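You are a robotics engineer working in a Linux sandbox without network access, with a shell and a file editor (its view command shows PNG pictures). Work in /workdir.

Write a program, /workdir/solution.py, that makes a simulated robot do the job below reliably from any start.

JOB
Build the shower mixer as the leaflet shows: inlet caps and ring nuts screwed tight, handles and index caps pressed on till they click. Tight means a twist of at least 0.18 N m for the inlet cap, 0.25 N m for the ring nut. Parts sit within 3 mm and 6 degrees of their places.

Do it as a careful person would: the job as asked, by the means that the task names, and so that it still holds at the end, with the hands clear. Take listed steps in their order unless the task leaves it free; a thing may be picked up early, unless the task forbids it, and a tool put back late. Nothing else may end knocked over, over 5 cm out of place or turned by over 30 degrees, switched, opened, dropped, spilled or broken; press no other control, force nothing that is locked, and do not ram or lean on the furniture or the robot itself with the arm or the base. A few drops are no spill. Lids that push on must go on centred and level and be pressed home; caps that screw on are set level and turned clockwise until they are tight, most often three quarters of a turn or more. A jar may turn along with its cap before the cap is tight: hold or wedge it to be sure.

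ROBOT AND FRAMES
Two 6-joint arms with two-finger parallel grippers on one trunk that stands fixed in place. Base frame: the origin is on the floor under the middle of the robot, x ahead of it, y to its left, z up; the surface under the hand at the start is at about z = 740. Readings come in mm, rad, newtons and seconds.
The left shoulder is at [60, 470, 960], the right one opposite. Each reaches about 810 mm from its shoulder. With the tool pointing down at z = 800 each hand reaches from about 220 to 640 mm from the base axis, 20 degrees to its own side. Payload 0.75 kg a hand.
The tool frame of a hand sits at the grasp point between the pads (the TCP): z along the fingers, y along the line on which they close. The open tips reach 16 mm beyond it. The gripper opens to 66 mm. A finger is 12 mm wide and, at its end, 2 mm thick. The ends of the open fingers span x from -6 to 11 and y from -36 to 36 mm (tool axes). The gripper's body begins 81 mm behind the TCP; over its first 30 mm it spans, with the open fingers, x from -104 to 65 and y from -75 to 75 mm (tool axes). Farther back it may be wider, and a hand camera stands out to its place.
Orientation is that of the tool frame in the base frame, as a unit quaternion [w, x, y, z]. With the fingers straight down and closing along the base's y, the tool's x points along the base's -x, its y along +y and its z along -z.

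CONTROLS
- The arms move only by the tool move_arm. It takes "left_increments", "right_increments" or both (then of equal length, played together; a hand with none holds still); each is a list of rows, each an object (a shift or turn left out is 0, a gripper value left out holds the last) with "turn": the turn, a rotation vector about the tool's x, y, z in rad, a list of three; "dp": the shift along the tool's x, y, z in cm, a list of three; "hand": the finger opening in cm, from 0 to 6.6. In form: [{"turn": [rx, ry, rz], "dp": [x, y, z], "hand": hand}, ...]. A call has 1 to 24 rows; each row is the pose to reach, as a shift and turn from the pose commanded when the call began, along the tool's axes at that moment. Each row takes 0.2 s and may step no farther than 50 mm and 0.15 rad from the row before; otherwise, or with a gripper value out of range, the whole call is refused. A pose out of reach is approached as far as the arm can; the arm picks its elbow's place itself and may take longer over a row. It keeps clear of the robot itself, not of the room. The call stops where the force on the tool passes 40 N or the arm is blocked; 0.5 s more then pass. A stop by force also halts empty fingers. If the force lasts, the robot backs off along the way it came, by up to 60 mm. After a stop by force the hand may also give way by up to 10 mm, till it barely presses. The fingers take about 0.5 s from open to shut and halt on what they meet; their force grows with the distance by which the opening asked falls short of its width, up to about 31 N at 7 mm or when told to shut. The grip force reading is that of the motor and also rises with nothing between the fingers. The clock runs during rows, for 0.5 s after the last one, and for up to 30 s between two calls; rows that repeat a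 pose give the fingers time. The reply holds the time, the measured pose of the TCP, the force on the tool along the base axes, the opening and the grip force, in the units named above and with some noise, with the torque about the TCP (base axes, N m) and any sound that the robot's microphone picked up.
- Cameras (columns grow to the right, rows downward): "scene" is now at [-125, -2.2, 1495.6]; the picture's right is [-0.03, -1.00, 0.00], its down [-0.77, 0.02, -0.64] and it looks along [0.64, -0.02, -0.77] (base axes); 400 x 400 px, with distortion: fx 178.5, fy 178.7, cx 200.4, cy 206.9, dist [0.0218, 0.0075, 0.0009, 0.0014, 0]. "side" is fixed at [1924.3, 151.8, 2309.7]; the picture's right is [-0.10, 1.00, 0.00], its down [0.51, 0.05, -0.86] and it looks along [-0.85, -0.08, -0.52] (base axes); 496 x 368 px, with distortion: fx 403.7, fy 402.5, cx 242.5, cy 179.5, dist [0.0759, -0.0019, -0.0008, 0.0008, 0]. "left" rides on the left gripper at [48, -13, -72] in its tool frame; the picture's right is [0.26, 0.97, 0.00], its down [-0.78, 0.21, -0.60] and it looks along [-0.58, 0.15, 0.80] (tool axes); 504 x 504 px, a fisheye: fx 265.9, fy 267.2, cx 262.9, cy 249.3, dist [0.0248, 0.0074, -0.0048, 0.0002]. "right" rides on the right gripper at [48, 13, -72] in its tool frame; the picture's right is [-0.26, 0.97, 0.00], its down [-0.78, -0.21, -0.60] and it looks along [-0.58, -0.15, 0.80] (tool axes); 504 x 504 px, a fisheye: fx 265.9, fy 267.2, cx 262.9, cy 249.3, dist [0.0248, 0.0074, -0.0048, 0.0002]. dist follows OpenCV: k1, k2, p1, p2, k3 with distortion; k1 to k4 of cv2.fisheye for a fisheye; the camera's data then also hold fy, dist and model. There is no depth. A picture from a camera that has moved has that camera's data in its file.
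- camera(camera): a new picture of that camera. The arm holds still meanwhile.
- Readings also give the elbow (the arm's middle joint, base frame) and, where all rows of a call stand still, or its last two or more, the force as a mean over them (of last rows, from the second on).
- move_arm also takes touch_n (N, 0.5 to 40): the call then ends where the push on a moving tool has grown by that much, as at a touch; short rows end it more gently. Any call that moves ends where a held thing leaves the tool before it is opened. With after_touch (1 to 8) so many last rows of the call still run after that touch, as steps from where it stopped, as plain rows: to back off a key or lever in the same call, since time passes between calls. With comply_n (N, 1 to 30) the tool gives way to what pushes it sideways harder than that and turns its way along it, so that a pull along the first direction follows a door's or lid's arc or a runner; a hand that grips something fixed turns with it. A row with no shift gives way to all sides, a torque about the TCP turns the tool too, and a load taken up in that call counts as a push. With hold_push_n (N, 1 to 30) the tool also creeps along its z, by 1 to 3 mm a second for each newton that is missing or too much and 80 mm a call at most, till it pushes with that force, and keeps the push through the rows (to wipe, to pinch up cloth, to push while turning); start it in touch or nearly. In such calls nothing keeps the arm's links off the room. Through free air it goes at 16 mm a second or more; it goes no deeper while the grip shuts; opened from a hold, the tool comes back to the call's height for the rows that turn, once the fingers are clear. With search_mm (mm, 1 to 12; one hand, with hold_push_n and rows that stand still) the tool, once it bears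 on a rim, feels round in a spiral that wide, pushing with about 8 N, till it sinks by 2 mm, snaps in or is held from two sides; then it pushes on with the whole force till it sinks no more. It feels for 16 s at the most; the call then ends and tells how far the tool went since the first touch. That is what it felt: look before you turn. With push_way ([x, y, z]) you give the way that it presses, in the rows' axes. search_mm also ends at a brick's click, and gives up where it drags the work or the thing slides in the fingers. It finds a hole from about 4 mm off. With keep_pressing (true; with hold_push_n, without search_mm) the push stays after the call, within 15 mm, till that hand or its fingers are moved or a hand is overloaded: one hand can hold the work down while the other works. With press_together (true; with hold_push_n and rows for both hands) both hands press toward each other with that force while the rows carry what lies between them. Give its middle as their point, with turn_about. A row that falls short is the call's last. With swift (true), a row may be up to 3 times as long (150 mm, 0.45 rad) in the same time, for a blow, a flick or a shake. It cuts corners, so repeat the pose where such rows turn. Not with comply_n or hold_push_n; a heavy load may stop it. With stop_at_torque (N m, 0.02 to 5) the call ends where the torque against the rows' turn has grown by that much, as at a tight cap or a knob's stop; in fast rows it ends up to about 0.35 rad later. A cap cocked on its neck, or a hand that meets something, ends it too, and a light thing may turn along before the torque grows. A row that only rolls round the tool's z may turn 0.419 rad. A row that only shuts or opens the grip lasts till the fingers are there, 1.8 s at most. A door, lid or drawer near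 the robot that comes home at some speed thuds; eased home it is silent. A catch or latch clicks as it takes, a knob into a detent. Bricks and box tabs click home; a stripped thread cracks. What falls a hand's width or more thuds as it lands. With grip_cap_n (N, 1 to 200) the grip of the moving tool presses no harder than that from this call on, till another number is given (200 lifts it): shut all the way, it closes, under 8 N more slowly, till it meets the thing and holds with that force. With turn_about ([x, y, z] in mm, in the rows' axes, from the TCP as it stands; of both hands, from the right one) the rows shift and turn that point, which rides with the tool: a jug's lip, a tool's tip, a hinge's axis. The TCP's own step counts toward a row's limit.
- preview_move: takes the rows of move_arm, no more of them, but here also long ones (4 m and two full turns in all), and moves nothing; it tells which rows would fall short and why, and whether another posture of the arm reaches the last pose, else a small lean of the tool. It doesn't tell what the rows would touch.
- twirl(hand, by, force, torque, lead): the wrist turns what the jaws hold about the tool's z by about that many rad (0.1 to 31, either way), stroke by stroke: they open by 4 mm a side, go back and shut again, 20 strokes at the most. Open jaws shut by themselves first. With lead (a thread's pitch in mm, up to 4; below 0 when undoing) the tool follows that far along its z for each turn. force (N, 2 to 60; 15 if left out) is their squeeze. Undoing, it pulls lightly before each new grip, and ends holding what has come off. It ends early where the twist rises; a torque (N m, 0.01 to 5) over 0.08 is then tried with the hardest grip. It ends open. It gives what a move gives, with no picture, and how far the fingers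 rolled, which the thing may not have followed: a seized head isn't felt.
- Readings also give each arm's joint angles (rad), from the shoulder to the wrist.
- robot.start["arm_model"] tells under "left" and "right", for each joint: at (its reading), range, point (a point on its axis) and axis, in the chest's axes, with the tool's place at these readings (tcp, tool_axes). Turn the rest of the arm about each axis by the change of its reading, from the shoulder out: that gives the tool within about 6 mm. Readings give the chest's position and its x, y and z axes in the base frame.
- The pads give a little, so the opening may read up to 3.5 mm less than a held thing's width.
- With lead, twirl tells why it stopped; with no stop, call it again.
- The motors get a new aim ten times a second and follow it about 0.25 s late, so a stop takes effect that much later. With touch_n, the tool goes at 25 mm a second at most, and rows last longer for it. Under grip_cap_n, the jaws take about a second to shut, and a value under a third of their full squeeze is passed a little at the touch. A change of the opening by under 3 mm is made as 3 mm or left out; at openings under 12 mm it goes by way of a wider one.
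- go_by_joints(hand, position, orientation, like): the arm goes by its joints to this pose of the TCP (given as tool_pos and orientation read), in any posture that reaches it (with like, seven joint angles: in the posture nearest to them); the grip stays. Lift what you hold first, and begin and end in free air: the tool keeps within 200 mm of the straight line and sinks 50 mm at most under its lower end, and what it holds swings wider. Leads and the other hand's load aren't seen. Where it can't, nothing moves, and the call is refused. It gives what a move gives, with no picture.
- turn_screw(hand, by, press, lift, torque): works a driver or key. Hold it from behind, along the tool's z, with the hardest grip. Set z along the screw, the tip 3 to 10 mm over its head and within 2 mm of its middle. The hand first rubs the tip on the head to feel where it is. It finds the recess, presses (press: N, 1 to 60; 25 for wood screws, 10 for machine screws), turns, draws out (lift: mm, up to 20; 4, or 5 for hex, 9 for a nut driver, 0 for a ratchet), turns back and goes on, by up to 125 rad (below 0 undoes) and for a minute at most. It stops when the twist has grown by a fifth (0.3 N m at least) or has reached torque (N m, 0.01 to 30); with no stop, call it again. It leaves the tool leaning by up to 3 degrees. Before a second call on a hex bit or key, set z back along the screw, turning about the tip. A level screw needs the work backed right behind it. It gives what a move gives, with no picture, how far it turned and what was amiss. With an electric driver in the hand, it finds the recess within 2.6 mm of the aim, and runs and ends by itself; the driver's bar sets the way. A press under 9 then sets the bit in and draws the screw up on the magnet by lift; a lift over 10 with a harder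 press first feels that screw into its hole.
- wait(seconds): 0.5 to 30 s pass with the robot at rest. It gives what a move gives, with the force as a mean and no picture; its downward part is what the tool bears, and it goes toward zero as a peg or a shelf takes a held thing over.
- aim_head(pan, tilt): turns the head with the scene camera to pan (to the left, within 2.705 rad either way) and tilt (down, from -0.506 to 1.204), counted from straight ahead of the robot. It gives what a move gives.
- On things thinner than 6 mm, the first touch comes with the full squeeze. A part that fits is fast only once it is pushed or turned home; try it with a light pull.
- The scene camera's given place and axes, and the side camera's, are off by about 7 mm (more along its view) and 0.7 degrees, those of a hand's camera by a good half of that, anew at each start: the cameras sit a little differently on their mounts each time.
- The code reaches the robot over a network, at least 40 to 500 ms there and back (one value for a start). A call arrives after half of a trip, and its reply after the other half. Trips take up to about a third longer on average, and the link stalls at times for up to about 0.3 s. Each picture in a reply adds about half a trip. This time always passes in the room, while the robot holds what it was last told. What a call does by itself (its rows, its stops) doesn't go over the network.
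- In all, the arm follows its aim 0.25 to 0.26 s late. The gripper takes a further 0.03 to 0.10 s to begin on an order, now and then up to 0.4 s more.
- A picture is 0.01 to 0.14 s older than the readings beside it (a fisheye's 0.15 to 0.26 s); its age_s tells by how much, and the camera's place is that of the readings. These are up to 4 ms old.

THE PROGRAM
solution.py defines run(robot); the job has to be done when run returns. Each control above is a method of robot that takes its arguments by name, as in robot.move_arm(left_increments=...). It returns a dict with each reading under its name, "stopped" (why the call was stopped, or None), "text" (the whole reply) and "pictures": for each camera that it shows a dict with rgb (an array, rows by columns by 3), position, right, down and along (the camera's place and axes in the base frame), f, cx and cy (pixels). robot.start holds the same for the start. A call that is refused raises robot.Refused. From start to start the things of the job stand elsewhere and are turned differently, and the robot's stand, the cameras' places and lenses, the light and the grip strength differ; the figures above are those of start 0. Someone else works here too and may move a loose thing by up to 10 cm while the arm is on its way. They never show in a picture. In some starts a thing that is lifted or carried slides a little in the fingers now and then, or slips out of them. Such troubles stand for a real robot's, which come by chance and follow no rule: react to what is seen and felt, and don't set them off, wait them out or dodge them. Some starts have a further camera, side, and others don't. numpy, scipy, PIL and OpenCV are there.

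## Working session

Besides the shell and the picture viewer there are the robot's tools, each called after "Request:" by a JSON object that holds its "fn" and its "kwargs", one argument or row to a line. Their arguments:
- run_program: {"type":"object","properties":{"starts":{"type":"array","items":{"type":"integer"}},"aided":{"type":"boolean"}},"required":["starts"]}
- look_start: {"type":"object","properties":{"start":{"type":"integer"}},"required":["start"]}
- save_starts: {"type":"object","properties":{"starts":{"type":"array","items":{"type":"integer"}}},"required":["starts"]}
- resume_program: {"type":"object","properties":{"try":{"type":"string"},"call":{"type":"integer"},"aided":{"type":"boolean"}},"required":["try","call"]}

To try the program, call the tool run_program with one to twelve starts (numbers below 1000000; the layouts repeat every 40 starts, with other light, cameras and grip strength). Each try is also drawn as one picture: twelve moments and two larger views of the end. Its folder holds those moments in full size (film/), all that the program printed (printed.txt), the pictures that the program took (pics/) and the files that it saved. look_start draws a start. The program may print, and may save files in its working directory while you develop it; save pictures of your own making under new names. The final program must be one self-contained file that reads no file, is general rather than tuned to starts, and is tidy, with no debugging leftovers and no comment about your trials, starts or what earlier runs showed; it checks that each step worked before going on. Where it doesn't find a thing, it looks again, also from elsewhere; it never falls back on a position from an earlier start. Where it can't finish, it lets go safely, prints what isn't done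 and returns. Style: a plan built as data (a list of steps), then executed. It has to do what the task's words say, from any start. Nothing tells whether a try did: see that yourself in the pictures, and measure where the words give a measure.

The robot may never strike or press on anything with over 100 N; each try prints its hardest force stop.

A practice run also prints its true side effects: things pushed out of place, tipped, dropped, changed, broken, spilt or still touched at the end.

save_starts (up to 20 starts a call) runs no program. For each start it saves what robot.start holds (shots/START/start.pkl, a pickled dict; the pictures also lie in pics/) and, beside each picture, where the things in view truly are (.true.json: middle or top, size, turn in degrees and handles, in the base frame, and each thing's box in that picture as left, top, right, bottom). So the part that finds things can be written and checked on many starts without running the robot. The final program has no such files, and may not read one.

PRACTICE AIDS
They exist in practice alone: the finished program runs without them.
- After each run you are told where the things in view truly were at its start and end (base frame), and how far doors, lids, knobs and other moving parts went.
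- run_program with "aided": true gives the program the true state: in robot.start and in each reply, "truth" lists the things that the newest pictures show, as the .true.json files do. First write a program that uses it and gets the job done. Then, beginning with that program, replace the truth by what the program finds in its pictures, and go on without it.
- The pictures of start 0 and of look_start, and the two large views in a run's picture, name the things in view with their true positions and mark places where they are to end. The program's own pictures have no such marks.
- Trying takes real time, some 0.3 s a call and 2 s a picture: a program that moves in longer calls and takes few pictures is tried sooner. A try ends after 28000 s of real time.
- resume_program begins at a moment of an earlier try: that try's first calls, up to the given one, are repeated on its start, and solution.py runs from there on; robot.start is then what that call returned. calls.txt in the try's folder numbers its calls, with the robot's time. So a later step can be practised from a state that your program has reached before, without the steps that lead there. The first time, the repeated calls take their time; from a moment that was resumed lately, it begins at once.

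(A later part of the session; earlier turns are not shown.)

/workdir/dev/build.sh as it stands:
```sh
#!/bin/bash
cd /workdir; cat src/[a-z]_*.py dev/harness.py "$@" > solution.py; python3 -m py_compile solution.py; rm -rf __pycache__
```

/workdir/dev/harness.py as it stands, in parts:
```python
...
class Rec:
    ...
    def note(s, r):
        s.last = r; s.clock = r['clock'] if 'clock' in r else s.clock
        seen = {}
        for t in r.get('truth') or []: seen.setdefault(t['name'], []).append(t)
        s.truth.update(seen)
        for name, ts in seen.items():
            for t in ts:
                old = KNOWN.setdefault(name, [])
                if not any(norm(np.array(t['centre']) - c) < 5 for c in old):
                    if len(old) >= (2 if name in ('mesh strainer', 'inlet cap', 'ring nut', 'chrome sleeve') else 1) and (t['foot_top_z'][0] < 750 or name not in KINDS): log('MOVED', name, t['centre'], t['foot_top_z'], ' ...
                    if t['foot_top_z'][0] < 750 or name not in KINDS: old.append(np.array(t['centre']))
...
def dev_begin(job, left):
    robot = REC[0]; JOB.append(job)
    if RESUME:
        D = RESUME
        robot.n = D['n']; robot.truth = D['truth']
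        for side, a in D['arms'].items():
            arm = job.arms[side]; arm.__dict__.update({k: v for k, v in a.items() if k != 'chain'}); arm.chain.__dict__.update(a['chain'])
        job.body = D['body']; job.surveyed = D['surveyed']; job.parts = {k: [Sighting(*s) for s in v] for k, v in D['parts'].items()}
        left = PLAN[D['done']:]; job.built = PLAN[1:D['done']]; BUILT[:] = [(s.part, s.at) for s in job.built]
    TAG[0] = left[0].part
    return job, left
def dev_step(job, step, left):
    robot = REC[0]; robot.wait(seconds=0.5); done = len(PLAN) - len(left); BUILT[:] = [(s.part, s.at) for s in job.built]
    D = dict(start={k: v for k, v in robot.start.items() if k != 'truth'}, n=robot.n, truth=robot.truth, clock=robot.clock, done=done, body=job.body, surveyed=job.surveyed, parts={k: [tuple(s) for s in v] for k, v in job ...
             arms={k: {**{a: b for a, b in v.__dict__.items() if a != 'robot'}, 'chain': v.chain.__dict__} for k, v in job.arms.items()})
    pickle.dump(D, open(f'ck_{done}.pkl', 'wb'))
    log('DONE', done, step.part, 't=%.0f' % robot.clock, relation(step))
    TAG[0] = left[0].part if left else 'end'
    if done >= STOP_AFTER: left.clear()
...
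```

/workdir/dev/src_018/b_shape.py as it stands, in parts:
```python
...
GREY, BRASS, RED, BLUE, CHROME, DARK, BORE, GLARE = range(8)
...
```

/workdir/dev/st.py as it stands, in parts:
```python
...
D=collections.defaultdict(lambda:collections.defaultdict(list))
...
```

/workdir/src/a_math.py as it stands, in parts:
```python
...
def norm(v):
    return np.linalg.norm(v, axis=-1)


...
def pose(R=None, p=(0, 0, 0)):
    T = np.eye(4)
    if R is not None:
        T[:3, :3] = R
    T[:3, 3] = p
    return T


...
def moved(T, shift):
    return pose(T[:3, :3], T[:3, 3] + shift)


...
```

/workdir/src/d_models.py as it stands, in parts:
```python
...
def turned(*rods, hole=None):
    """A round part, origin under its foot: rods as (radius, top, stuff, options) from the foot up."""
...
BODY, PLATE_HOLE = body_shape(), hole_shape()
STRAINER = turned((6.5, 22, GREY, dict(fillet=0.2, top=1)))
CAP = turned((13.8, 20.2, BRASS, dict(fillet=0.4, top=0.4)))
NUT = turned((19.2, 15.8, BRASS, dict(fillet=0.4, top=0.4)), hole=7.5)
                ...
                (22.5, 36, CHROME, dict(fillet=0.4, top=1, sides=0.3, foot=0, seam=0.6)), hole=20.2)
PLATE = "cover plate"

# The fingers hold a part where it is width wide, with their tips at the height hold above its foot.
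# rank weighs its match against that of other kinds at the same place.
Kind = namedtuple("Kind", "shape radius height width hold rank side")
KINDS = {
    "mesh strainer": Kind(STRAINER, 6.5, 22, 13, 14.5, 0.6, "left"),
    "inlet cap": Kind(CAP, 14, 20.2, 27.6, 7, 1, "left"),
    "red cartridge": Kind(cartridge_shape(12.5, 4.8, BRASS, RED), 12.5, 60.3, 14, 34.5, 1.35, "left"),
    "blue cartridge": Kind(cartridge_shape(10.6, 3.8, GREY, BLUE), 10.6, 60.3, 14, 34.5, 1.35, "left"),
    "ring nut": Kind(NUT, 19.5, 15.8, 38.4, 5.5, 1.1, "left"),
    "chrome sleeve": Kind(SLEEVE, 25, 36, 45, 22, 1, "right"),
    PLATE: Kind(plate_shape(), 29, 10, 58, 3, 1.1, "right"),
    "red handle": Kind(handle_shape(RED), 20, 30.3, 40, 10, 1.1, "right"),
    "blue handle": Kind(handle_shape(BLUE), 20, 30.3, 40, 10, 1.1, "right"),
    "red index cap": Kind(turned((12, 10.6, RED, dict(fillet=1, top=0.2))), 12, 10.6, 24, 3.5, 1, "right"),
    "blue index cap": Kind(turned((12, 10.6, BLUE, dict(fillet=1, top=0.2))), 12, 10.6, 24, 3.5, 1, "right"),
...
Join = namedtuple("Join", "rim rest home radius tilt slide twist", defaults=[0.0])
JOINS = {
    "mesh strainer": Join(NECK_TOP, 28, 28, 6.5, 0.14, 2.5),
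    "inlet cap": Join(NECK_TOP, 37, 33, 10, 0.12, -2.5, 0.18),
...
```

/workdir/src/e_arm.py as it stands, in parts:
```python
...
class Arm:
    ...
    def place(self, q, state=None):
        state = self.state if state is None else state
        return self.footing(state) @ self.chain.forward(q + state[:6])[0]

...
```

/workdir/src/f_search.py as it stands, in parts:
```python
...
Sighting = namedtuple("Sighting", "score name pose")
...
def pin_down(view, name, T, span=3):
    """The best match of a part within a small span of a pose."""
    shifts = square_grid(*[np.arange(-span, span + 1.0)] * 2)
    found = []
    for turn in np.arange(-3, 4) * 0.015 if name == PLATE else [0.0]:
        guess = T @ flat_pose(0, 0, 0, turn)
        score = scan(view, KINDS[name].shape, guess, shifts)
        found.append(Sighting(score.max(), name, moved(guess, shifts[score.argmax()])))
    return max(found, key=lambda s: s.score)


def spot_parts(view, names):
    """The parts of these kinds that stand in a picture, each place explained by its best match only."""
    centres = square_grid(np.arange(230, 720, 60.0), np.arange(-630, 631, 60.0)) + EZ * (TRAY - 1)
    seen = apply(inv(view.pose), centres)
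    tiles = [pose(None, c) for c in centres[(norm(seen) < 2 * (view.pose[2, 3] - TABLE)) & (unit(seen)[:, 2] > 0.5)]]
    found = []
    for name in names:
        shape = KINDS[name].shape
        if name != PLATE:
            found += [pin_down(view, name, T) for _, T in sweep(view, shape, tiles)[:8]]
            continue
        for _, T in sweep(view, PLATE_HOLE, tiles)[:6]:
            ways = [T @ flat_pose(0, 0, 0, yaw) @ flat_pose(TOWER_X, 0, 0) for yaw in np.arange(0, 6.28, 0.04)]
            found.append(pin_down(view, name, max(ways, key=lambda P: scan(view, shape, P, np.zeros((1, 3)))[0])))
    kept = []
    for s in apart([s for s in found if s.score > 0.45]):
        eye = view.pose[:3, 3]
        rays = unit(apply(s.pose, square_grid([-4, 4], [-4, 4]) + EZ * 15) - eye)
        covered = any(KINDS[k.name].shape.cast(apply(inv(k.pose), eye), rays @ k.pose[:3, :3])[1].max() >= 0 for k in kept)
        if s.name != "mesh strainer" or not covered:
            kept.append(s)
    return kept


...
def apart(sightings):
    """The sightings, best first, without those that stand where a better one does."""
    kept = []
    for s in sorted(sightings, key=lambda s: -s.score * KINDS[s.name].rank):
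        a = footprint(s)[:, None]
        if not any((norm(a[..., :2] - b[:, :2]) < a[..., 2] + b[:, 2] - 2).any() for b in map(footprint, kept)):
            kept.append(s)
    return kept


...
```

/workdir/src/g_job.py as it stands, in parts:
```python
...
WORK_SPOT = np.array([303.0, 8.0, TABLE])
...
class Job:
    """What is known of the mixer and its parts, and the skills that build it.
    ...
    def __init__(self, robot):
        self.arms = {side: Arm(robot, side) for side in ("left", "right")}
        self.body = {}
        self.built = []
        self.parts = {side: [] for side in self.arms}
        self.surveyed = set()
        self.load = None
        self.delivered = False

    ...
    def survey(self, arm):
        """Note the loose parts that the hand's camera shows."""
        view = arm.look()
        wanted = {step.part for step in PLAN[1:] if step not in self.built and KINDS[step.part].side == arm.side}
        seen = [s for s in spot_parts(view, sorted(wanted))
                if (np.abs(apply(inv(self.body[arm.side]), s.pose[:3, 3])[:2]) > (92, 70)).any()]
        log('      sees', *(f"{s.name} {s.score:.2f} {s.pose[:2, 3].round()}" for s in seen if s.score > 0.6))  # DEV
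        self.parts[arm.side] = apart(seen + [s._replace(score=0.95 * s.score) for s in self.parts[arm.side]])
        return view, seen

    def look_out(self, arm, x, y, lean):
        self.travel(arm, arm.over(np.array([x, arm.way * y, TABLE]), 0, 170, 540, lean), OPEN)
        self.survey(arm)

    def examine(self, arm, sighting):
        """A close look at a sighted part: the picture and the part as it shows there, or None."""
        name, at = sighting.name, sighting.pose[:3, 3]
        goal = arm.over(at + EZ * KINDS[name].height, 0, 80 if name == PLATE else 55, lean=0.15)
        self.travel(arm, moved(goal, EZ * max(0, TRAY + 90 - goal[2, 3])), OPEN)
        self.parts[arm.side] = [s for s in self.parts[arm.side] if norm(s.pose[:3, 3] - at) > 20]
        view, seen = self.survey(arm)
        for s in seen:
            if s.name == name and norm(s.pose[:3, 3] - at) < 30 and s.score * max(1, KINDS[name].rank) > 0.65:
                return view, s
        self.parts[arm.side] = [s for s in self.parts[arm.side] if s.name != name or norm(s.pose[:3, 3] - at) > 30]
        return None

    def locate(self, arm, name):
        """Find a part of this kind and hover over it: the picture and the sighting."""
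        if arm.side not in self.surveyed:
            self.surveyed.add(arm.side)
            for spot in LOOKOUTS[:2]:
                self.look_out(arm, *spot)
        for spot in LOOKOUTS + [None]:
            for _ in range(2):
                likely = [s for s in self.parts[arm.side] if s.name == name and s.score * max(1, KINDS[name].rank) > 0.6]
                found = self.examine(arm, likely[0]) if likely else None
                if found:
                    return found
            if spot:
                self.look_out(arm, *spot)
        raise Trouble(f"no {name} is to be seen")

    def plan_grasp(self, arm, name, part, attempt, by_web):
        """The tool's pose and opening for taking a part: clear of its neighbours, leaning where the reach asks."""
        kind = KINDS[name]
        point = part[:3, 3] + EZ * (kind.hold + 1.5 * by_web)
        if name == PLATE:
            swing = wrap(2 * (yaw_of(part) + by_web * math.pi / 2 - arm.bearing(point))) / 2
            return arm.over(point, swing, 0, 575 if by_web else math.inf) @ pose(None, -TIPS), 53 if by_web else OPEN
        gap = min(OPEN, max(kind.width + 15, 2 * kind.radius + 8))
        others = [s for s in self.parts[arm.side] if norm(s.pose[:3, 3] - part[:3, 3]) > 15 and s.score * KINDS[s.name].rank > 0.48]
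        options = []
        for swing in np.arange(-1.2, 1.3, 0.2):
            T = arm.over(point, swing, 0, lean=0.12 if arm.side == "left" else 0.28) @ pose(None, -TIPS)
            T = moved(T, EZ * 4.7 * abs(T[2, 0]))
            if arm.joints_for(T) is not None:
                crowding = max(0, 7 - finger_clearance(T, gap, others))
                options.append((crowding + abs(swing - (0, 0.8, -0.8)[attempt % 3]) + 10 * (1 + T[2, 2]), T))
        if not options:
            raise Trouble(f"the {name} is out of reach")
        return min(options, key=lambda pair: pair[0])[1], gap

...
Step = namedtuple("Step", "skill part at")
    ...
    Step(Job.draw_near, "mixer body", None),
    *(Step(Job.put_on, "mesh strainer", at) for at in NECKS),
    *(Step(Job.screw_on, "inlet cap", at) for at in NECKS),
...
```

```bash
cd /workdir; cp -r src dev/src_020; python3 - <<'E'
import re
def sub(f,a,b,n=1):
    s=open(f).read();assert s.count(a)>=1,(f,a);open(f,'w').write(s.replace(a,b) if n==0 else s.replace(a,b,n))
f='src/d_models.py'
sub(f,"# rank weighs its match against that of other kinds at the same place.","# chance is the match that its shape also finds where something else stands.")
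sub(f,'"shape radius height width hold rank side"','"shape radius height width hold chance side"')
for a,b in [('14.5, 0.6, "left"','14.5, 0.68, "left"'),('27.6, 7, 1, "left"','27.6, 7, 0.6, "left"'),('12.5, 60.3, 14, 34.5, 1.35','12.5, 60.3, 14, 34.5, 0.48'),('10.6, 60.3, 14, 34.5, 1.35','10.6, 60.3, 14, 34.5, 0.43'),
 ('5.5, 1.1, "left"','5.5, 0.48, "left"'),('45, 22, 1, "right"','45, 22, 0.55, "right"'),('58, 3, 1.1, "right"','58, 3, 0.55, "right"'),('40, 10, 1.1, "right"','40, 10, 0.5, "right"'),('3.5, 1, "right"','3.5, 0.55, "right"')]: sub(f,a,b,0)
f='src/f_search.py'
sub(f,'''    """The best match of a part within a small span of a pose."""''','''    """The best match of a part within a small span of a pose, scored by how far it passes chance."""''')
sub(f,"Sighting(score.max(), name, moved(guess","Sighting(score.max() - KINDS[name].chance, name, moved(guess")
sub(f,"apart([s for s in found if s.score > 0.45])","apart([s for s in found if s.score > 0])")
sub(f,"key=lambda s: -s.score * KINDS[s.name].rank)","key=lambda s: -s.score)")
f='src/g_job.py'
sub(f,"        self.surveyed = set()\n","        self.surveyed = set()\n        self.landmarks = []\n")
sub(f,"for s in seen if s.score > 0.6))","for s in seen if s.score > 0.05))")
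sub(f,"s._replace(score=0.95 * s.score) for s in self.parts[arm.side]])\n","s._replace(score=0.85 * s.score) for s in self.parts[arm.side]])\n        self.landmarks += [s.pose[:3, 3] for s in seen if s.score > 0.2 and s.name != STRAINER]\n")
sub(f,"s.score * max(1, KINDS[name].rank) > 0.65:","s.score > 0.06:")
sub(f,"s.name == name and s.score * max(1, KINDS[name].rank) > 0.6]","s.name == name and self.plausible(s)]")
sub(f," > 15 and s.score * KINDS[s.name].rank > 0.48]"," > 15 and s.score > 0.02]")
sub(f,"    def look_out(self, arm, x, y, lean):",'''    def plausible(self, sighting):
        """Parts stand among the others or on the way to the body; elsewhere the hand could meet furniture."""
        at = sighting.pose[:3, 3]
        return sighting.score > 0.02 and (norm(at - WORK_SPOT) < 260 or any(norm(at - p) < 150 for p in self.landmarks))

    def look_out(self, arm, x, y, lean):''')
sub('src/d_models.py','STRAINER = turned((6.5, 22, GREY, dict(fillet=0.2, top=1)))\n','MESH = turned((6.5, 22, GREY, dict(fillet=0.2, top=1)))\n')
sub('src/d_models.py','"mesh strainer": Kind(STRAINER,','STRAINER: Kind(MESH,')
sub('src/d_models.py','"mesh strainer": Join(','STRAINER: Join(')
sub('src/d_models.py','PLATE = "cover plate"','STRAINER, PLATE = "mesh strainer", "cover plate"')
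sub('src/f_search.py','s.name != "mesh strainer"','s.name != STRAINER')
sub('src/g_job.py','Step(Job.put_on, "mesh strainer", at)','Step(Job.put_on, STRAINER, at)')
f='dev/harness.py'
sub(f,"        for name, ts in seen.items():\n","        for name, ts in seen.items():\n            if name not in KINDS and name != 'mixer body' and 'tray' not in name: continue\n")
sub(f,"job.surveyed = D['surveyed'];","job.surveyed = D['surveyed']; job.landmarks = D['landmarks'];")
sub(f,"surveyed=job.surveyed,","surveyed=job.surveyed, landmarks=job.landmarks,")
E
grep -n "rank\|STRAINER" src/*.py; cat dev/st.py; grep -h "twists" runs/020_*/log.txt | cut -c1-60 | awk '{printf "%s; ", $3" "$4" "$5" "$6}'; echo; grep -B12 -A12 "left the tool" runs/020_start13/log.txt | cut -c1-220
```

```text
src/d_models.py:71:STRAINER, PLATE = "mesh strainer", "cover plate"
src/d_models.py:77:    STRAINER: Kind(MESH, 6.5, 22, 13, 14.5, 0.68, "left"),
src/d_models.py:95:    STRAINER: Join(NECK_TOP, 28, 28, 6.5, 0.14, 2.5),
src/f_search.py:164:        if s.name != STRAINER or not covered:
src/g_job.py:205:        self.landmarks += [s.pose[:3, 3] for s in seen if s.score > 0.2 and s.name != STRAINER]
src/g_job.py:552:    *(Step(Job.put_on, STRAINER, at) for at in NECKS),
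import sys,re,glob,collections,numpy as np
np.set_printoptions(suppress=True,linewidth=200,precision=2)
D=collections.defaultdict(lambda:collections.defaultdict(list))
def vec(s):return np.array(s.split(),float)
for f in sorted(sum((glob.glob(f'/workdir/runs/{a}*/log.txt') for a in sys.argv[1:]),[])):
    cur=collections.defaultdict(list);t0=0
    for l in open(f):
        w=l.split()
        if len(w)<3:continue
        if w[1]=='DONE':
            name=re.search(r'DONE \d+ (.*?) t=(\d+)',l);n=name.group(1).replace('red ','').replace('blue ','');cur['t']=[int(name.group(2))-t0];t0=int(name.group(2))
            cur['mates']=[len(cur['mate'])//2]
            for k,v in cur.items():D[n][k]+=v
            cur=collections.defaultdict(list)
        elif w[2]=='fit':cur[w[1]].append(float(w[3]))
        elif w[1]=='mate':cur['mate'].append(0)
        elif w[1]=='settle':cur['settle'].append(int(w[2]))
        elif w[1]=='height':
            m=re.search(r'z \[(.*?)\]',l)
            if m:
                z=vec(m.group(1))[0]
                if z>20:cur['hz'].append(float(w[2])-z);cur['hs'].append(float(w[3]))
for n,d in D.items():
    if 'mixer' in n:print(n,np.mean(d['t']));continue
    q=lambda k:np.percentile(d[k],[0,10,50]) if d[k] else ''
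    print(n[:12],'t',round(np.mean(d['t'])),'mates',np.bincount(d['mates'])[1:],'part',q('part'),'held',q('held'),'body',q('body'),'settle %.1f'%np.mean(d['settle']),'hz',np.percentile(d['hz'],[0,50,100]) if d['hz'] else '','hs',q('hs'))
0.33 0.34  ; 0.25 0.3  ; 0.43 0.58  ; 0.51 0.46  ; 0.44 0.46  ; 0.33 0.4  ; 0.65 0.66  ; 0.55 0.62  ; 0.29 0.38  ; 0.33 0.36  ; 0.58 0.52  ; 0.6 0.59  ; 0.28 0.28 0.33 ; 0.31 0.39  ; 0.54 0.46  ; 0.52 0.6  ; 0.29 0.35  ; 0.35 0.31  ; 0.42 0.51  ; 0.51 0.4  ; 0.32 0.26  ; 0.35 0.32  ; 0.51 0.55  ; 0.66 0.5  ; 0.3 0.26  ; 0.21 0.32  ; 0.64 0.61  ; 0.44 0.52  ; 0.35 0.38  ; 0.41 0.39  ; 0.58 0.54  ; 0.58 0.44  ; 0.37 0.41  ; 0.36 0.44  ; 0.6 0.61  ; 0.53 0.46  ; 
245       peek TRUE off [0.5 0.4] z [33. 54.] tilt 0 yaw -153.0 body [316.  11.] 144
245    twists 0.33 0.34
249       body fit 0.66 567 [ 0.   0.2 -0.1 -0. ]
249    height 33.95 0.71 93 [0.43, 0.43, 0.29, 0.2] TRUE off [0.5 0.4] z [33. 54.] tilt 0 yaw -153.0 body [316.  11.] 144
250 DONE 4 inlet cap t=426 TRUE off [0.5 0.4] z [33. 54.] tilt 0 yaw -153.0 body [316.  11.] 144
252       sees red cartridge 0.84 [530. 360.] ring nut 0.92 [604. 263.] inlet cap 0.86 [439. 231.]
252    part fit 0.76 [438.  231.2 743.3]
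254    part fit 0.69 [-0.4  0.3  0.9] lean 0.12 swing -0.0
255       settle 1 [-0.4 -0.4  2.7] [ 1.5  1.7 -3.6]
257       settle 1 [ 0.7 -0.8 -0.1] [-2.2 -2.4  0.4]
258    gap 26.8
259 MOVED inlet cap [445.0, 230.0, 754.0] [744.0, 765.0] tilt 0 from [450. 298. 754.]
259    CALL move_arm {} | stopped in row 6 (left hand): the held thing left the tool; the commanded pose is now the measured one
259 TROUBLE the left arm was stopped: stopped in row 6 (left hand): the held thing left the tool; the commanded pose is now the measured one TRUE off [  0.5 -93.6] z [33. 54.] tilt 0 yaw -153.0 body [316.  11.] 144
263       sees red cartridge 0.78 [527. 358.] ring nut 0.90 [602. 261.] ring nut 0.86 [608. 352.] inlet cap 0.86 [436. 224.]
265       sees red cartridge 0.84 [530. 360.] inlet cap 0.87 [438. 225.] inlet cap 0.82 [600. 258.] inlet cap 0.63 [592. 417.]
265    part fit 0.74 [437.2 225.1 743.3]
267    part fit 0.64 [-0.5  0.7  0.9] lean 0.12 swing 0.8
267       settle 0 [0.1 0.7 2.2] [-1.6 -2.4  5.3]
269       settle 1 [ 0.5 -0.5  0.1] [ 4.2 -0.2  1.3]
270    gap 26.8
272       held fit 0.74 56 [ 0.2  0.4  0.5 -0.  -0.9  0. ] 26.8
274       held fit 0.68 57 [ 0.1 -0.1 -0.2 -0.5 -0.5 -0. ] 26.8
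276       held fit 0.7 54 [-0.3 -0.   0.4  0.5 -0.3 -0. ] 26.8
276       body fit 0.6 558 [-0.5  0.2  0.2  0.1]
278       held fit 0.57 53 [-0.2 -0.1  0.3  0.4  0.3  0. ] 26.8
```

```bash
cd /workdir; dev/build.sh && cd dev && timeout 500 python3 mock.py 0 2>&1 | tail -5
```

```text
0 675 139 1365 The mixer is built.
mesh strainer [0.12 0.12]; inlet cap [0.12 0.13]; red cartridge [0.12 0.12]; blue cartridge [0.12 0.12]; ring nut [0.15 0.18]; chrome sleeve [0.28 0.29]; cover platew [0.04 0.04]; cover plate [0. 0.]; red handle [0.28 0.28]; blue handle [0.28 0.28]; red index cap [0.28 0.28]; blue index cap [0.28 0.28]; 
```

Request:
{"fn": "run_program", "kwargs": {
  "starts": [18,0,4,8,16,21,24,25,28,31],
  "aided": true
}}

```text
start 18: the program ran to its end; ended at 1514 s after 1006 calls; force stops 0; side effects: none; picture: runs/021_start18/film.png
truly, at the start (base frame, mm): mixer body middle [555.0, -29.0, 769.0], turned 156.0 degrees; mesh strainer middle [456.0, 318.0, 755.0], turned -90.0 degrees; red cartridge middle [558.0, 215.0, 774.0], turned -86.0 degrees; chrome sleeve middle [529.0, -302.0, 762.0], turned -88.0 degrees; mesh strainer middle [456.0, 263.0, 755.0], turned -90.0 degrees; blue cartridge middle [501.0, 205.0, 774.0], turned 16.0 degrees; chrome sleeve middle [535.0, -466.0, 762.0], turned -88.0 degrees; cover plate middle [615.0, -381.0, 749.0], turned -88.0 degrees; inlet cap middle [456.0, 208.0, 754.0], turned -90.0 degrees; ring nut middle [616.0, 279.0, 752.0], turned -90.0 degrees; red handle middle [454.0, -346.0, 759.0], turned -88.0 degrees; red index cap middle [424.0, -289.0, 749.0], turned -88.0 degrees; inlet cap middle [457.0, 146.0, 754.0], turned -90.0 degrees; ring nut middle [616.0, 189.0, 752.0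], turned -90.0 degrees; blue handle middle [456.0, -426.0, 759.0], turned -88.0 degrees; blue index cap middle [430.0, -485.0, 749.0], turned -88.0 degrees
truly, at the end (base frame, mm): mixer body middle [313.0, -3.0, 769.0], turned 161.0 degrees; red cartridge middle [353.0, -17.0, 800.0], turned -117.0 degrees; chrome sleeve middle [353.0, -17.0, 794.0], turned -51.0 degrees; blue cartridge middle [274.0, 10.0, 800.0], turned -18.0 degrees; chrome sleeve middle [274.0, 10.0, 794.0], turned -22.0 degrees; cover plate middle [314.0, -4.0, 797.0], turned 161.0 degrees; inlet cap middle [298.0, -48.0, 783.0], turned -148.0 degrees; ring nut middle [274.0, 10.0, 795.0], turned -175.0 degrees; red handle middle [353.0, -17.0, 829.0], turned -48.0 degrees; red index cap middle [353.0, -17.0, 845.0], turned -57.0 degrees; inlet cap middle [328.0, 41.0, 783.0], turned -138.0 degrees; ring nut middle [353.0, -17.0, 795.0], turned -155.0 degrees; blue handle middle [274.0, 10.0, 829.0], turned -28.0 degrees; blue index cap middle [274.0, 10.0, 845.0], turned -19.0 degrees; trim tray middle [527.0, -384.0, 746.0], turned -88.0 degrees; cartridge tray middle [541.0, 234.0, 746.0], turned -90.0 degrees
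mesh strainer: the mesh strainer is no longer where it was
inlet cap: the inlet cap sits too high
The mixer is built.

start 0: the program ran to its end; ended at 1515 s after 1009 calls; force stops 0; side effects: none; picture: runs/021_start0/film.png
truly, at the start (base frame, mm): mixer body middle [488.0, 41.0, 769.0], turned -54.0 degrees; mesh strainer middle [460.0, 429.0, 755.0], turned -93.0 degrees; red cartridge middle [560.0, 350.0, 774.0], turned -161.0 degrees; chrome sleeve middle [545.0, -200.0, 762.0], turned -100.0 degrees; mesh strainer middle [457.0, 374.0, 755.0], turned -93.0 degrees; blue cartridge middle [510.0, 342.0, 774.0], turned -180.0 degrees; chrome sleeve middle [516.0, -362.0, 762.0], turned -100.0 degrees; cover plate middle [612.0, -295.0, 749.0], turned -100.0 degrees; inlet cap middle [454.0, 319.0, 754.0], turned -93.0 degrees; ring nut middle [618.0, 380.0, 752.0], turned -93.0 degrees; red handle middle [462.0, -228.0, 759.0], turned -100.0 degrees; red index cap middle [444.0, -166.0, 749.0], turned -100.0 degrees; inlet cap middle [451.0, 257.0, 754.0], turned -93.0 degrees; ring nut middle [613.0, 290.0, 752.0], turned -93.0 degrees; blue handle middle [447.0, -307.0, 759.0], turned -100.0 degrees; blue index cap middle [410.0, -359.0, 749.0], turned -100.0 degrees
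truly, at the end (base frame, mm): mixer body middle [306.0, 3.0, 769.0], turned -11.0 degrees; red cartridge middle [265.0, 11.0, 800.0], turned 147.0 degrees; chrome sleeve middle [348.0, -4.0, 794.0], turned -71.0 degrees; blue cartridge middle [348.0, -5.0, 800.0], turned 136.0 degrees; chrome sleeve middle [265.0, 11.0, 794.0], turned -46.0 degrees; cover plate middle [306.0, 3.0, 797.0], turned 170.0 degrees; inlet cap middle [315.0, 49.0, 783.0], turned -178.0 degrees; ring nut middle [348.0, -5.0, 795.0], turned -175.0 degrees; red handle middle [265.0, 11.0, 829.0], turned -64.0 degrees; red index cap middle [265.0, 11.0, 845.0], turned -72.0 degrees; inlet cap middle [298.0, -43.0, 783.0], turned -160.0 degrees; ring nut middle [265.0, 10.0, 795.0], turned -177.0 degrees; blue handle middle [348.0, -5.0, 829.0], turned -65.0 degrees; blue index cap middle [348.0, -5.0, 845.0], turned -58.0 degrees; trim tray middle [525.0, -280.0, 746.0], turned -100.0 degrees; cartridge tray middle [541.0, 339.0, 746.0], turned -93.0 degrees
The mixer is built.

start 4: the program ran to its end; ended at 1657 s after 1056 calls; force stops 0; side effects: none; picture: runs/021_start4/film.png
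truly, at the start (base frame, mm): mixer body middle [494.0, 4.0, 769.0], turned -2.0 degrees; mesh strainer middle [466.0, 414.0, 755.0], turned -90.0 degrees; red cartridge middle [567.0, 327.0, 774.0], turned -44.0 degrees; chrome sleeve middle [542.0, -207.0, 762.0], turned -87.0 degrees; mesh strainer middle [466.0, 359.0, 755.0], turned -90.0 degrees; blue cartridge middle [534.0, 373.0, 774.0], turned -35.0 degrees; chrome sleeve middle [551.0, -371.0, 762.0], turned -87.0 degrees; cover plate middle [630.0, -284.0, 749.0], turned -87.0 degrees; inlet cap middle [466.0, 304.0, 754.0], turned -90.0 degrees; ring nut middle [626.0, 374.0, 752.0], turned -90.0 degrees; red handle middle [468.0, -253.0, 759.0], turned -87.0 degrees; red index cap middle [436.0, -197.0, 749.0], turned -87.0 degrees; inlet cap middle [465.0, 242.0, 754.0], turned -90.0 degrees; ring nut middle [626.0, 284.0, 752.0], turned -90.0 degrees; blue handle middle [472.0, -333.0, 759.0], turned -87.0 degrees; blue index cap middle [448.0, -393.0, 749.0], turned -87.0 degrees
truly, at the end (base frame, mm): mixer body middle [293.0, 21.0, 769.0], turned -2.0 degrees; red cartridge middle [251.0, 23.0, 800.0], turned -94.0 degrees; chrome sleeve middle [250.0, 22.0, 794.0], turned -46.0 degrees; blue cartridge middle [335.0, 19.0, 800.0], turned -84.0 degrees; chrome sleeve middle [334.0, 19.0, 794.0], turned -38.0 degrees; cover plate middle [292.0, 20.0, 797.0], turned 177.0 degrees; inlet cap middle [291.0, -26.0, 783.0], turned 22.0 degrees; ring nut middle [251.0, 22.0, 795.0], turned 179.0 degrees; red handle middle [251.0, 23.0, 829.0], turned -47.0 degrees; red index cap middle [251.0, 23.0, 845.0], turned -54.0 degrees; inlet cap middle [295.0, 68.0, 783.0], turned -166.0 degrees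; ring nut middle [335.0, 19.0, 795.0], turned -151.0 degrees; blue handle middle [335.0, 19.0, 829.0], turned -43.0 degrees; blue index cap middle [335.0, 19.0, 845.0], turned -39.0 degrees; cartridge tray middle [551.0, 329.0, 746.0], turned -90.0 degrees; trim tray middle [543.0, -289.0, 746.0], turned -87.0 degrees
The mixer is built.

start 8: the program ran to its end; ended at 1472 s after 929 calls; force stops 0; side effects: none; picture: runs/021_start8/film.png
truly, at the start (base frame, mm): mixer body middle [553.0, -66.0, 769.0], turned 138.0 degrees; red cartridge middle [496.0, 285.0, 774.0], turned -133.0 degrees; chrome sleeve middle [547.0, -273.0, 762.0], turned -93.0 degrees; blue cartridge middle [556.0, 248.0, 774.0], turned -2.0 degrees; chrome sleeve middle [537.0, -437.0, 762.0], turned -93.0 degrees; cover plate middle [625.0, -360.0, 749.0], turned -93.0 degrees; inlet cap middle [460.0, 219.0, 754.0], turned -89.0 degrees; ring nut middle [619.0, 292.0, 752.0], turned -89.0 degrees; red handle middle [468.0, -311.0, 759.0], turned -93.0 degrees; red index cap middle [443.0, -251.0, 749.0], turned -93.0 degrees; inlet cap middle [461.0, 157.0, 754.0], turned -89.0 degrees; ring nut middle [621.0, 202.0, 752.0], turned -89.0 degrees; blue handle middle [463.0, -391.0, 759.0], turned -93.0 degrees; blue index cap middle [432.0, -447.0, 749.0], turned -93.0 degrees; trim tray middle [537.0, -355.0, 746.0], turned -93.0 degrees; cartridge tray middle [545.0, 245.0, 746.0], turned -89.0 degrees
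truly, at the end (base frame, mm): mixer body middle [297.0, 5.0, 769.0], turned 141.0 degrees; red cartridge middle [329.0, -21.0, 800.0], turned -165.0 degrees; chrome sleeve middle [329.0, -22.0, 794.0], turned -56.0 degrees; blue cartridge middle [265.0, 31.0, 800.0], turned -43.0 degrees; chrome sleeve middle [264.0, 32.0, 794.0], turned -29.0 degrees; cover plate middle [296.0, 4.0, 797.0], turned -39.0 degrees; inlet cap middle [327.0, 41.0, 783.0], turned -152.0 degrees; ring nut middle [264.0, 32.0, 795.0], turned -154.0 degrees; red handle middle [329.0, -21.0, 829.0], turned -45.0 degrees; red index cap middle [329.0, -21.0, 845.0], turned -64.0 degrees; inlet cap middle [267.0, -31.0, 783.0], turned -156.0 degrees; ring nut middle [329.0, -22.0, 795.0], turned -158.0 degrees; blue handle middle [265.0, 31.0, 829.0], turned -37.0 degrees; blue index cap middle [265.0, 31.0, 845.0], turned -30.0 degrees; trim tray middle [537.0, -355.0, 746.0], turned -93.0 degrees; cartridge tray middle [545.0, 245.0, 746.0], turned -89.0 degrees
The mixer is built.

start 16: the program ran to its end; ended at 1678 s after 1002 calls; force stops 0; side effects: none; picture: runs/021_start16/film.png
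truly, at the start (base frame, mm): mixer body middle [607.0, 110.0, 769.0], turned -32.0 degrees; mesh strainer middle [514.0, 468.0, 755.0], turned -94.0 degrees; red cartridge middle [620.0, 398.0, 774.0], turned 149.0 degrees; chrome sleeve middle [599.0, -136.0, 762.0], turned -97.0 degrees; mesh strainer middle [510.0, 413.0, 755.0], turned -94.0 degrees; blue cartridge middle [574.0, 385.0, 774.0], turned -9.0 degrees; chrome sleeve middle [578.0, -298.0, 762.0], turned -97.0 degrees; cover plate middle [671.0, -228.0, 749.0], turned -97.0 degrees; inlet cap middle [506.0, 358.0, 754.0], turned -94.0 degrees; ring nut middle [670.0, 417.0, 752.0], turned -94.0 degrees; red handle middle [517.0, -168.0, 759.0], turned -97.0 degrees; red index cap middle [497.0, -106.0, 749.0], turned -97.0 degrees; inlet cap middle [502.0, 296.0, 754.0], turned -94.0 degrees; ring nut middle [664.0, 327.0, 752.0], turned -94.0 degrees; blue handle middle [507.0, -247.0, 759.0], turned -97.0 degrees; blue index cap middle [472.0, -301.0, 749.0], turned -97.0 degrees
truly, at the end (base frame, mm): mixer body middle [315.0, 37.0, 769.0], turned 0.0 degrees; red cartridge middle [273.0, 37.0, 800.0], turned 91.0 degrees; chrome sleeve middle [357.0, 37.0, 794.0], turned -69.0 degrees; blue cartridge middle [358.0, 37.0, 800.0], turned -51.0 degrees; chrome sleeve middle [273.0, 36.0, 794.0], turned -49.0 degrees; cover plate middle [316.0, 36.0, 797.0], turned -179.0 degrees; inlet cap middle [315.0, 84.0, 783.0], turned -173.0 degrees; ring nut middle [357.0, 37.0, 795.0], turned -178.0 degrees; red handle middle [273.0, 37.0, 829.0], turned -64.0 degrees; red index cap middle [273.0, 37.0, 845.0], turned -75.0 degrees; inlet cap middle [316.0, -10.0, 783.0], turned -160.0 degrees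; ring nut middle [273.0, 37.0, 795.0], turned -176.0 degrees; blue handle middle [358.0, 37.0, 829.0], turned -63.0 degrees; blue index cap middle [358.0, 37.0, 845.0], turned -59.0 degrees; cartridge tray middle [593.0, 377.0, 746.0], turned -94.0 degrees; trim tray middle [583.0, -216.0, 746.0], turned -97.0 degrees
mesh strainer: the mesh strainer is no longer where it was
The mixer is built.

start 21: the program ran to its end; ended at 1559 s after 935 calls; force stops 0; side effects: none; picture: runs/021_start21/film.png
truly, at the start (base frame, mm): mixer body middle [545.0, -35.0, 769.0], turned 30.0 degrees; mesh strainer middle [509.0, 349.0, 755.0], turned -90.0 degrees; red cartridge middle [589.0, 310.0, 774.0], turned -90.0 degrees; chrome sleeve middle [604.0, -254.0, 762.0], turned -90.0 degrees; mesh strainer middle [509.0, 294.0, 755.0], turned -90.0 degrees; blue cartridge middle [551.0, 238.0, 774.0], turned 23.0 degrees; chrome sleeve middle [605.0, -418.0, 762.0], turned -90.0 degrees; cover plate middle [688.0, -336.0, 749.0], turned -90.0 degrees; inlet cap middle [510.0, 239.0, 754.0], turned -90.0 degrees; ring nut middle [669.0, 311.0, 752.0], turned -90.0 degrees; red handle middle [527.0, -296.0, 759.0], turned -90.0 degrees; red index cap middle [499.0, -239.0, 749.0], turned -90.0 degrees; inlet cap middle [510.0, 177.0, 754.0], turned -90.0 degrees; ring nut middle [670.0, 221.0, 752.0], turned -90.0 degrees; blue handle middle [528.0, -376.0, 759.0], turned -90.0 degrees; blue index cap middle [500.0, -435.0, 749.0], turned -90.0 degrees
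truly, at the end (base frame, mm): mixer body middle [296.0, 0.0, 769.0], turned 19.0 degrees; red cartridge middle [256.0, -14.0, 800.0], turned -143.0 degrees; chrome sleeve middle [255.0, -14.0, 794.0], turned -44.0 degrees; blue cartridge middle [335.0, 14.0, 800.0], turned -10.0 degrees; chrome sleeve middle [335.0, 14.0, 794.0], turned -36.0 degrees; cover plate middle [294.0, 0.0, 797.0], turned -161.0 degrees; inlet cap middle [280.0, 44.0, 783.0], turned -157.0 degrees; ring nut middle [335.0, 14.0, 795.0], turned -172.0 degrees; red handle middle [256.0, -14.0, 829.0], turned -43.0 degrees; red index cap middle [256.0, -14.0, 845.0], turned -51.0 degrees; inlet cap middle [311.0, -44.0, 783.0], turned -160.0 degrees; ring nut middle [256.0, -14.0, 795.0], turned -170.0 degrees; blue handle middle [335.0, 14.0, 829.0], turned -42.0 degrees; blue index cap middle [335.0, 14.0, 845.0], turned -35.0 degrees; trim tray middle [600.0, -336.0, 746.0], turned -90.0 degrees; cartridge tray middle [595.0, 265.0, 746.0], turned -90.0 degrees
The mixer is built.

start 24: the program ran to its end; ended at 1612 s after 1054 calls; force stops 0; side effects: none; picture: runs/021_start24/film.png
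truly, at the start (base frame, mm): mixer body middle [565.0, 1.0, 769.0], turned -48.0 degrees; mesh strainer middle [463.0, 395.0, 755.0], turned -89.0 degrees; red cartridge middle [515.0, 308.0, 774.0], turned -104.0 degrees; chrome sleeve middle [553.0, -204.0, 762.0], turned -92.0 degrees; mesh strainer middle [464.0, 340.0, 755.0], turned -89.0 degrees; blue cartridge middle [547.0, 354.0, 774.0], turned -23.0 degrees; chrome sleeve middle [546.0, -368.0, 762.0], turned -92.0 degrees; cover plate middle [633.0, -289.0, 749.0], turned -92.0 degrees; inlet cap middle [465.0, 285.0, 754.0], turned -89.0 degrees; ring nut middle [624.0, 357.0, 752.0], turned -89.0 degrees; red handle middle [474.0, -243.0, 759.0], turned -92.0 degrees; red index cap middle [449.0, -184.0, 749.0], turned -92.0 degrees; inlet cap middle [465.0, 223.0, 754.0], turned -89.0 degrees; ring nut middle [625.0, 267.0, 752.0], turned -89.0 degrees; blue handle middle [471.0, -323.0, 759.0], turned -92.0 degrees; blue index cap middle [441.0, -379.0, 749.0], turned -92.0 degrees
truly, at the end (base frame, mm): mixer body middle [318.0, 26.0, 769.0], turned -42.0 degrees; mesh strainer middle [350.0, 60.0, 779.0], turned -136.0 degrees; red cartridge middle [287.0, 54.0, 800.0], turned -145.0 degrees; chrome sleeve middle [287.0, 53.0, 794.0], turned -53.0 degrees; mesh strainer middle [287.0, -9.0, 779.0], turned -128.0 degrees; blue cartridge middle [350.0, -3.0, 800.0], turned -68.0 degrees; chrome sleeve middle [349.0, -3.0, 794.0], turned -45.0 degrees; cover plate middle [318.0, 24.0, 797.0], turned -42.0 degrees; inlet cap middle [287.0, -9.0, 783.0], turned -155.0 degrees; ring nut middle [287.0, 54.0, 795.0], turned -172.0 degrees; red handle middle [287.0, 54.0, 829.0], turned -54.0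 degrees; red index cap middle [287.0, 54.0, 845.0], turned -62.0 degrees; inlet cap middle [350.0, 61.0, 783.0], turned -134.0 degrees; ring nut middle [349.0, -2.0, 795.0], turned -147.0 degrees; blue handle middle [350.0, -3.0, 829.0], turned -52.0 degrees; blue index cap middle [350.0, -3.0, 845.0], turned -46.0 degrees
mixer body: the right arm was stopped: stopped in row 7 (right hand): the held thing left the tool; the commanded pose is now the measured one
The mixer is built.

start 25: the program ran to its end; ended at 1510 s after 1005 calls; force stops 0; side effects: none; picture: runs/021_start25/film.png
truly, at the start (base frame, mm): mixer body middle [553.0, 84.0, 769.0], turned -99.0 degrees; mesh strainer middle [465.0, 465.0, 755.0], turned -90.0 degrees; red cartridge middle [565.0, 418.0, 774.0], turned -54.0 degrees; chrome sleeve middle [550.0, -148.0, 762.0], turned -91.0 degrees; mesh strainer middle [465.0, 410.0, 755.0], turned -90.0 degrees; blue cartridge middle [522.0, 434.0, 774.0], turned 92.0 degrees; chrome sleeve middle [548.0, -312.0, 762.0], turned -91.0 degrees; cover plate middle [632.0, -231.0, 749.0], turned -91.0 degrees; inlet cap middle [465.0, 355.0, 754.0], turned -90.0 degrees; ring nut middle [625.0, 425.0, 752.0], turned -90.0 degrees; red handle middle [473.0, -189.0, 759.0], turned -91.0 degrees; red index cap middle [446.0, -130.0, 749.0], turned -91.0 degrees; inlet cap middle [465.0, 293.0, 754.0], turned -90.0 degrees; ring nut middle [625.0, 335.0, 752.0], turned -90.0 degrees; blue handle middle [472.0, -269.0, 759.0], turned -91.0 degrees; blue index cap middle [443.0, -326.0, 749.0], turned -91.0 degrees
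truly, at the end (base frame, mm): mixer body middle [305.0, 6.0, 769.0], turned -86.0 degrees; red cartridge middle [303.0, 49.0, 800.0], turned -109.0 degrees; chrome sleeve middle [304.0, 49.0, 794.0], turned -59.0 degrees; blue cartridge middle [308.0, -36.0, 800.0], turned 26.0 degrees; chrome sleeve middle [309.0, -35.0, 794.0], turned -50.0 degrees; cover plate middle [307.0, 8.0, 797.0], turned -86.0 degrees; inlet cap middle [259.0, 3.0, 783.0], turned 172.0 degrees; ring nut middle [303.0, 48.0, 795.0], turned -168.0 degrees; red handle middle [303.0, 49.0, 829.0], turned -60.0 degrees; red index cap middle [303.0, 49.0, 845.0], turned -98.0 degrees; inlet cap middle [352.0, 9.0, 783.0], turned -137.0 degrees; ring nut middle [308.0, -36.0, 795.0], turned -163.0 degrees; blue handle middle [308.0, -36.0, 829.0], turned -56.0 degrees; blue index cap middle [308.0, -36.0, 846.0], turned -50.0 degrees; cartridge tray middle [550.0, 380.0, 746.0], turned -90.0 degrees; trim tray middle [545.0, -230.0, 746.0], turned -91.0 degrees
red index cap: the red index cap is no longer where it was
The mixer is built.

start 28: the program ran to its end; ended at 1590 s after 969 calls; force stops 0; side effects: none; picture: runs/021_start28/film.png
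truly, at the start (base frame, mm): mixer body middle [460.0, 72.0, 769.0], turned -167.0 degrees; mesh strainer middle [462.0, 487.0, 755.0], turned -94.0 degrees; red cartridge middle [531.0, 410.0, 774.0], turned 3.0 degrees; chrome sleeve middle [519.0, -129.0, 762.0], turned -79.0 degrees; mesh strainer middle [458.0, 433.0, 755.0], turned -94.0 degrees; blue cartridge middle [555.0, 355.0, 774.0], turned -157.0 degrees; chrome sleeve middle [550.0, -290.0, 762.0], turned -79.0 degrees; cover plate middle [616.0, -194.0, 749.0], turned -79.0 degrees; inlet cap middle [454.0, 378.0, 754.0], turned -94.0 degrees; ring nut middle [619.0, 436.0, 752.0], turned -94.0 degrees; red handle middle [451.0, -185.0, 759.0], turned -79.0 degrees; red index cap middle [413.0, -133.0, 749.0], turned -79.0 degrees; inlet cap middle [450.0, 316.0, 754.0], turned -94.0 degrees; ring nut middle [612.0, 346.0, 752.0], turned -94.0 degrees; blue handle middle [466.0, -263.0, 759.0], turned -79.0 degrees; blue index cap middle [449.0, -325.0, 749.0], turned -79.0 degrees
truly, at the end (base frame, mm): mixer body middle [303.0, 5.0, 769.0], turned -169.0 degrees; red cartridge middle [344.0, 13.0, 800.0], turned -49.0 degrees; chrome sleeve middle [261.0, -3.0, 794.0], turned -48.0 degrees; blue cartridge middle [261.0, -3.0, 800.0], turned 145.0 degrees; chrome sleeve middle [344.0, 14.0, 794.0], turned -40.0 degrees; cover plate middle [303.0, 7.0, 797.0], turned -169.0 degrees; inlet cap middle [294.0, 51.0, 783.0], turned -161.0 degrees; ring nut middle [261.0, -3.0, 795.0], turned 169.0 degrees; red handle middle [344.0, 13.0, 829.0], turned -54.0 degrees; red index cap middle [344.0, 13.0, 845.0], turned -62.0 degrees; inlet cap middle [311.0, -41.0, 783.0], turned -175.0 degrees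; ring nut middle [344.0, 13.0, 795.0], turned -173.0 degrees; blue handle middle [261.0, -3.0, 829.0], turned -39.0 degrees; blue index cap middle [261.0, -3.0, 845.0], turned -32.0 degrees; cartridge tray middle [541.0, 396.0, 746.0], turned -94.0 degrees; trim tray middle [529.0, -210.0, 746.0], turned -79.0 degrees
The mixer is built.

start 31: the program ran to its end; ended at 1486 s after 965 calls; force stops 0; side effects: none; picture: runs/021_start31/film.png
truly, at the start (base frame, mm): mixer body middle [558.0, 105.0, 769.0], turned 79.0 degrees; mesh strainer middle [460.0, 506.0, 755.0], turned -90.0 degrees; red cartridge middle [540.0, 466.0, 774.0], turned -90.0 degrees; chrome sleeve middle [534.0, -99.0, 762.0], turned -93.0 degrees; mesh strainer middle [460.0, 451.0, 755.0], turned -90.0 degrees; blue cartridge middle [499.0, 472.0, 774.0], turned -113.0 degrees; chrome sleeve middle [526.0, -263.0, 762.0], turned -93.0 degrees; cover plate middle [613.0, -185.0, 749.0], turned -93.0 degrees; inlet cap middle [460.0, 396.0, 754.0], turned -90.0 degrees; ring nut middle [620.0, 466.0, 752.0], turned -90.0 degrees; red handle middle [455.0, -137.0, 759.0], turned -93.0 degrees; red index cap middle [430.0, -78.0, 749.0], turned -93.0 degrees; inlet cap middle [460.0, 334.0, 754.0], turned -90.0 degrees; ring nut middle [620.0, 376.0, 752.0], turned -90.0 degrees; blue handle middle [451.0, -217.0, 759.0], turned -93.0 degrees; blue index cap middle [421.0, -274.0, 749.0], turned -93.0 degrees
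truly, at the end (base frame, mm): mixer body middle [313.0, 11.0, 769.0], turned 113.0 degrees; red cartridge middle [329.0, -27.0, 800.0], turned -151.0 degrees; chrome sleeve middle [297.0, 49.0, 794.0], turned -63.0 degrees; blue cartridge middle [296.0, 49.0, 800.0], turned -175.0 degrees; chrome sleeve middle [330.0, -27.0, 794.0], turned -55.0 degrees; cover plate middle [314.0, 11.0, 797.0], turned -66.0 degrees; inlet cap middle [356.0, 30.0, 783.0], turned -179.0 degrees; ring nut middle [330.0, -28.0, 795.0], turned 150.0 degrees; red handle middle [329.0, -27.0, 829.0], turned -73.0 degrees; red index cap middle [329.0, -27.0, 845.0], turned -80.0 degrees; inlet cap middle [270.0, -8.0, 783.0], turned -159.0 degrees; ring nut middle [296.0, 49.0, 795.0], turned -174.0 degrees; blue handle middle [296.0, 49.0, 829.0], turned -58.0 degrees; blue index cap middle [296.0, 49.0, 845.0], turned -54.0 degrees; cartridge tray middle [545.0, 421.0, 746.0], turned -90.0 degrees; trim tray middle [526.0, -185.0, 746.0], turned -92.0 degrees
The mixer is built.
```

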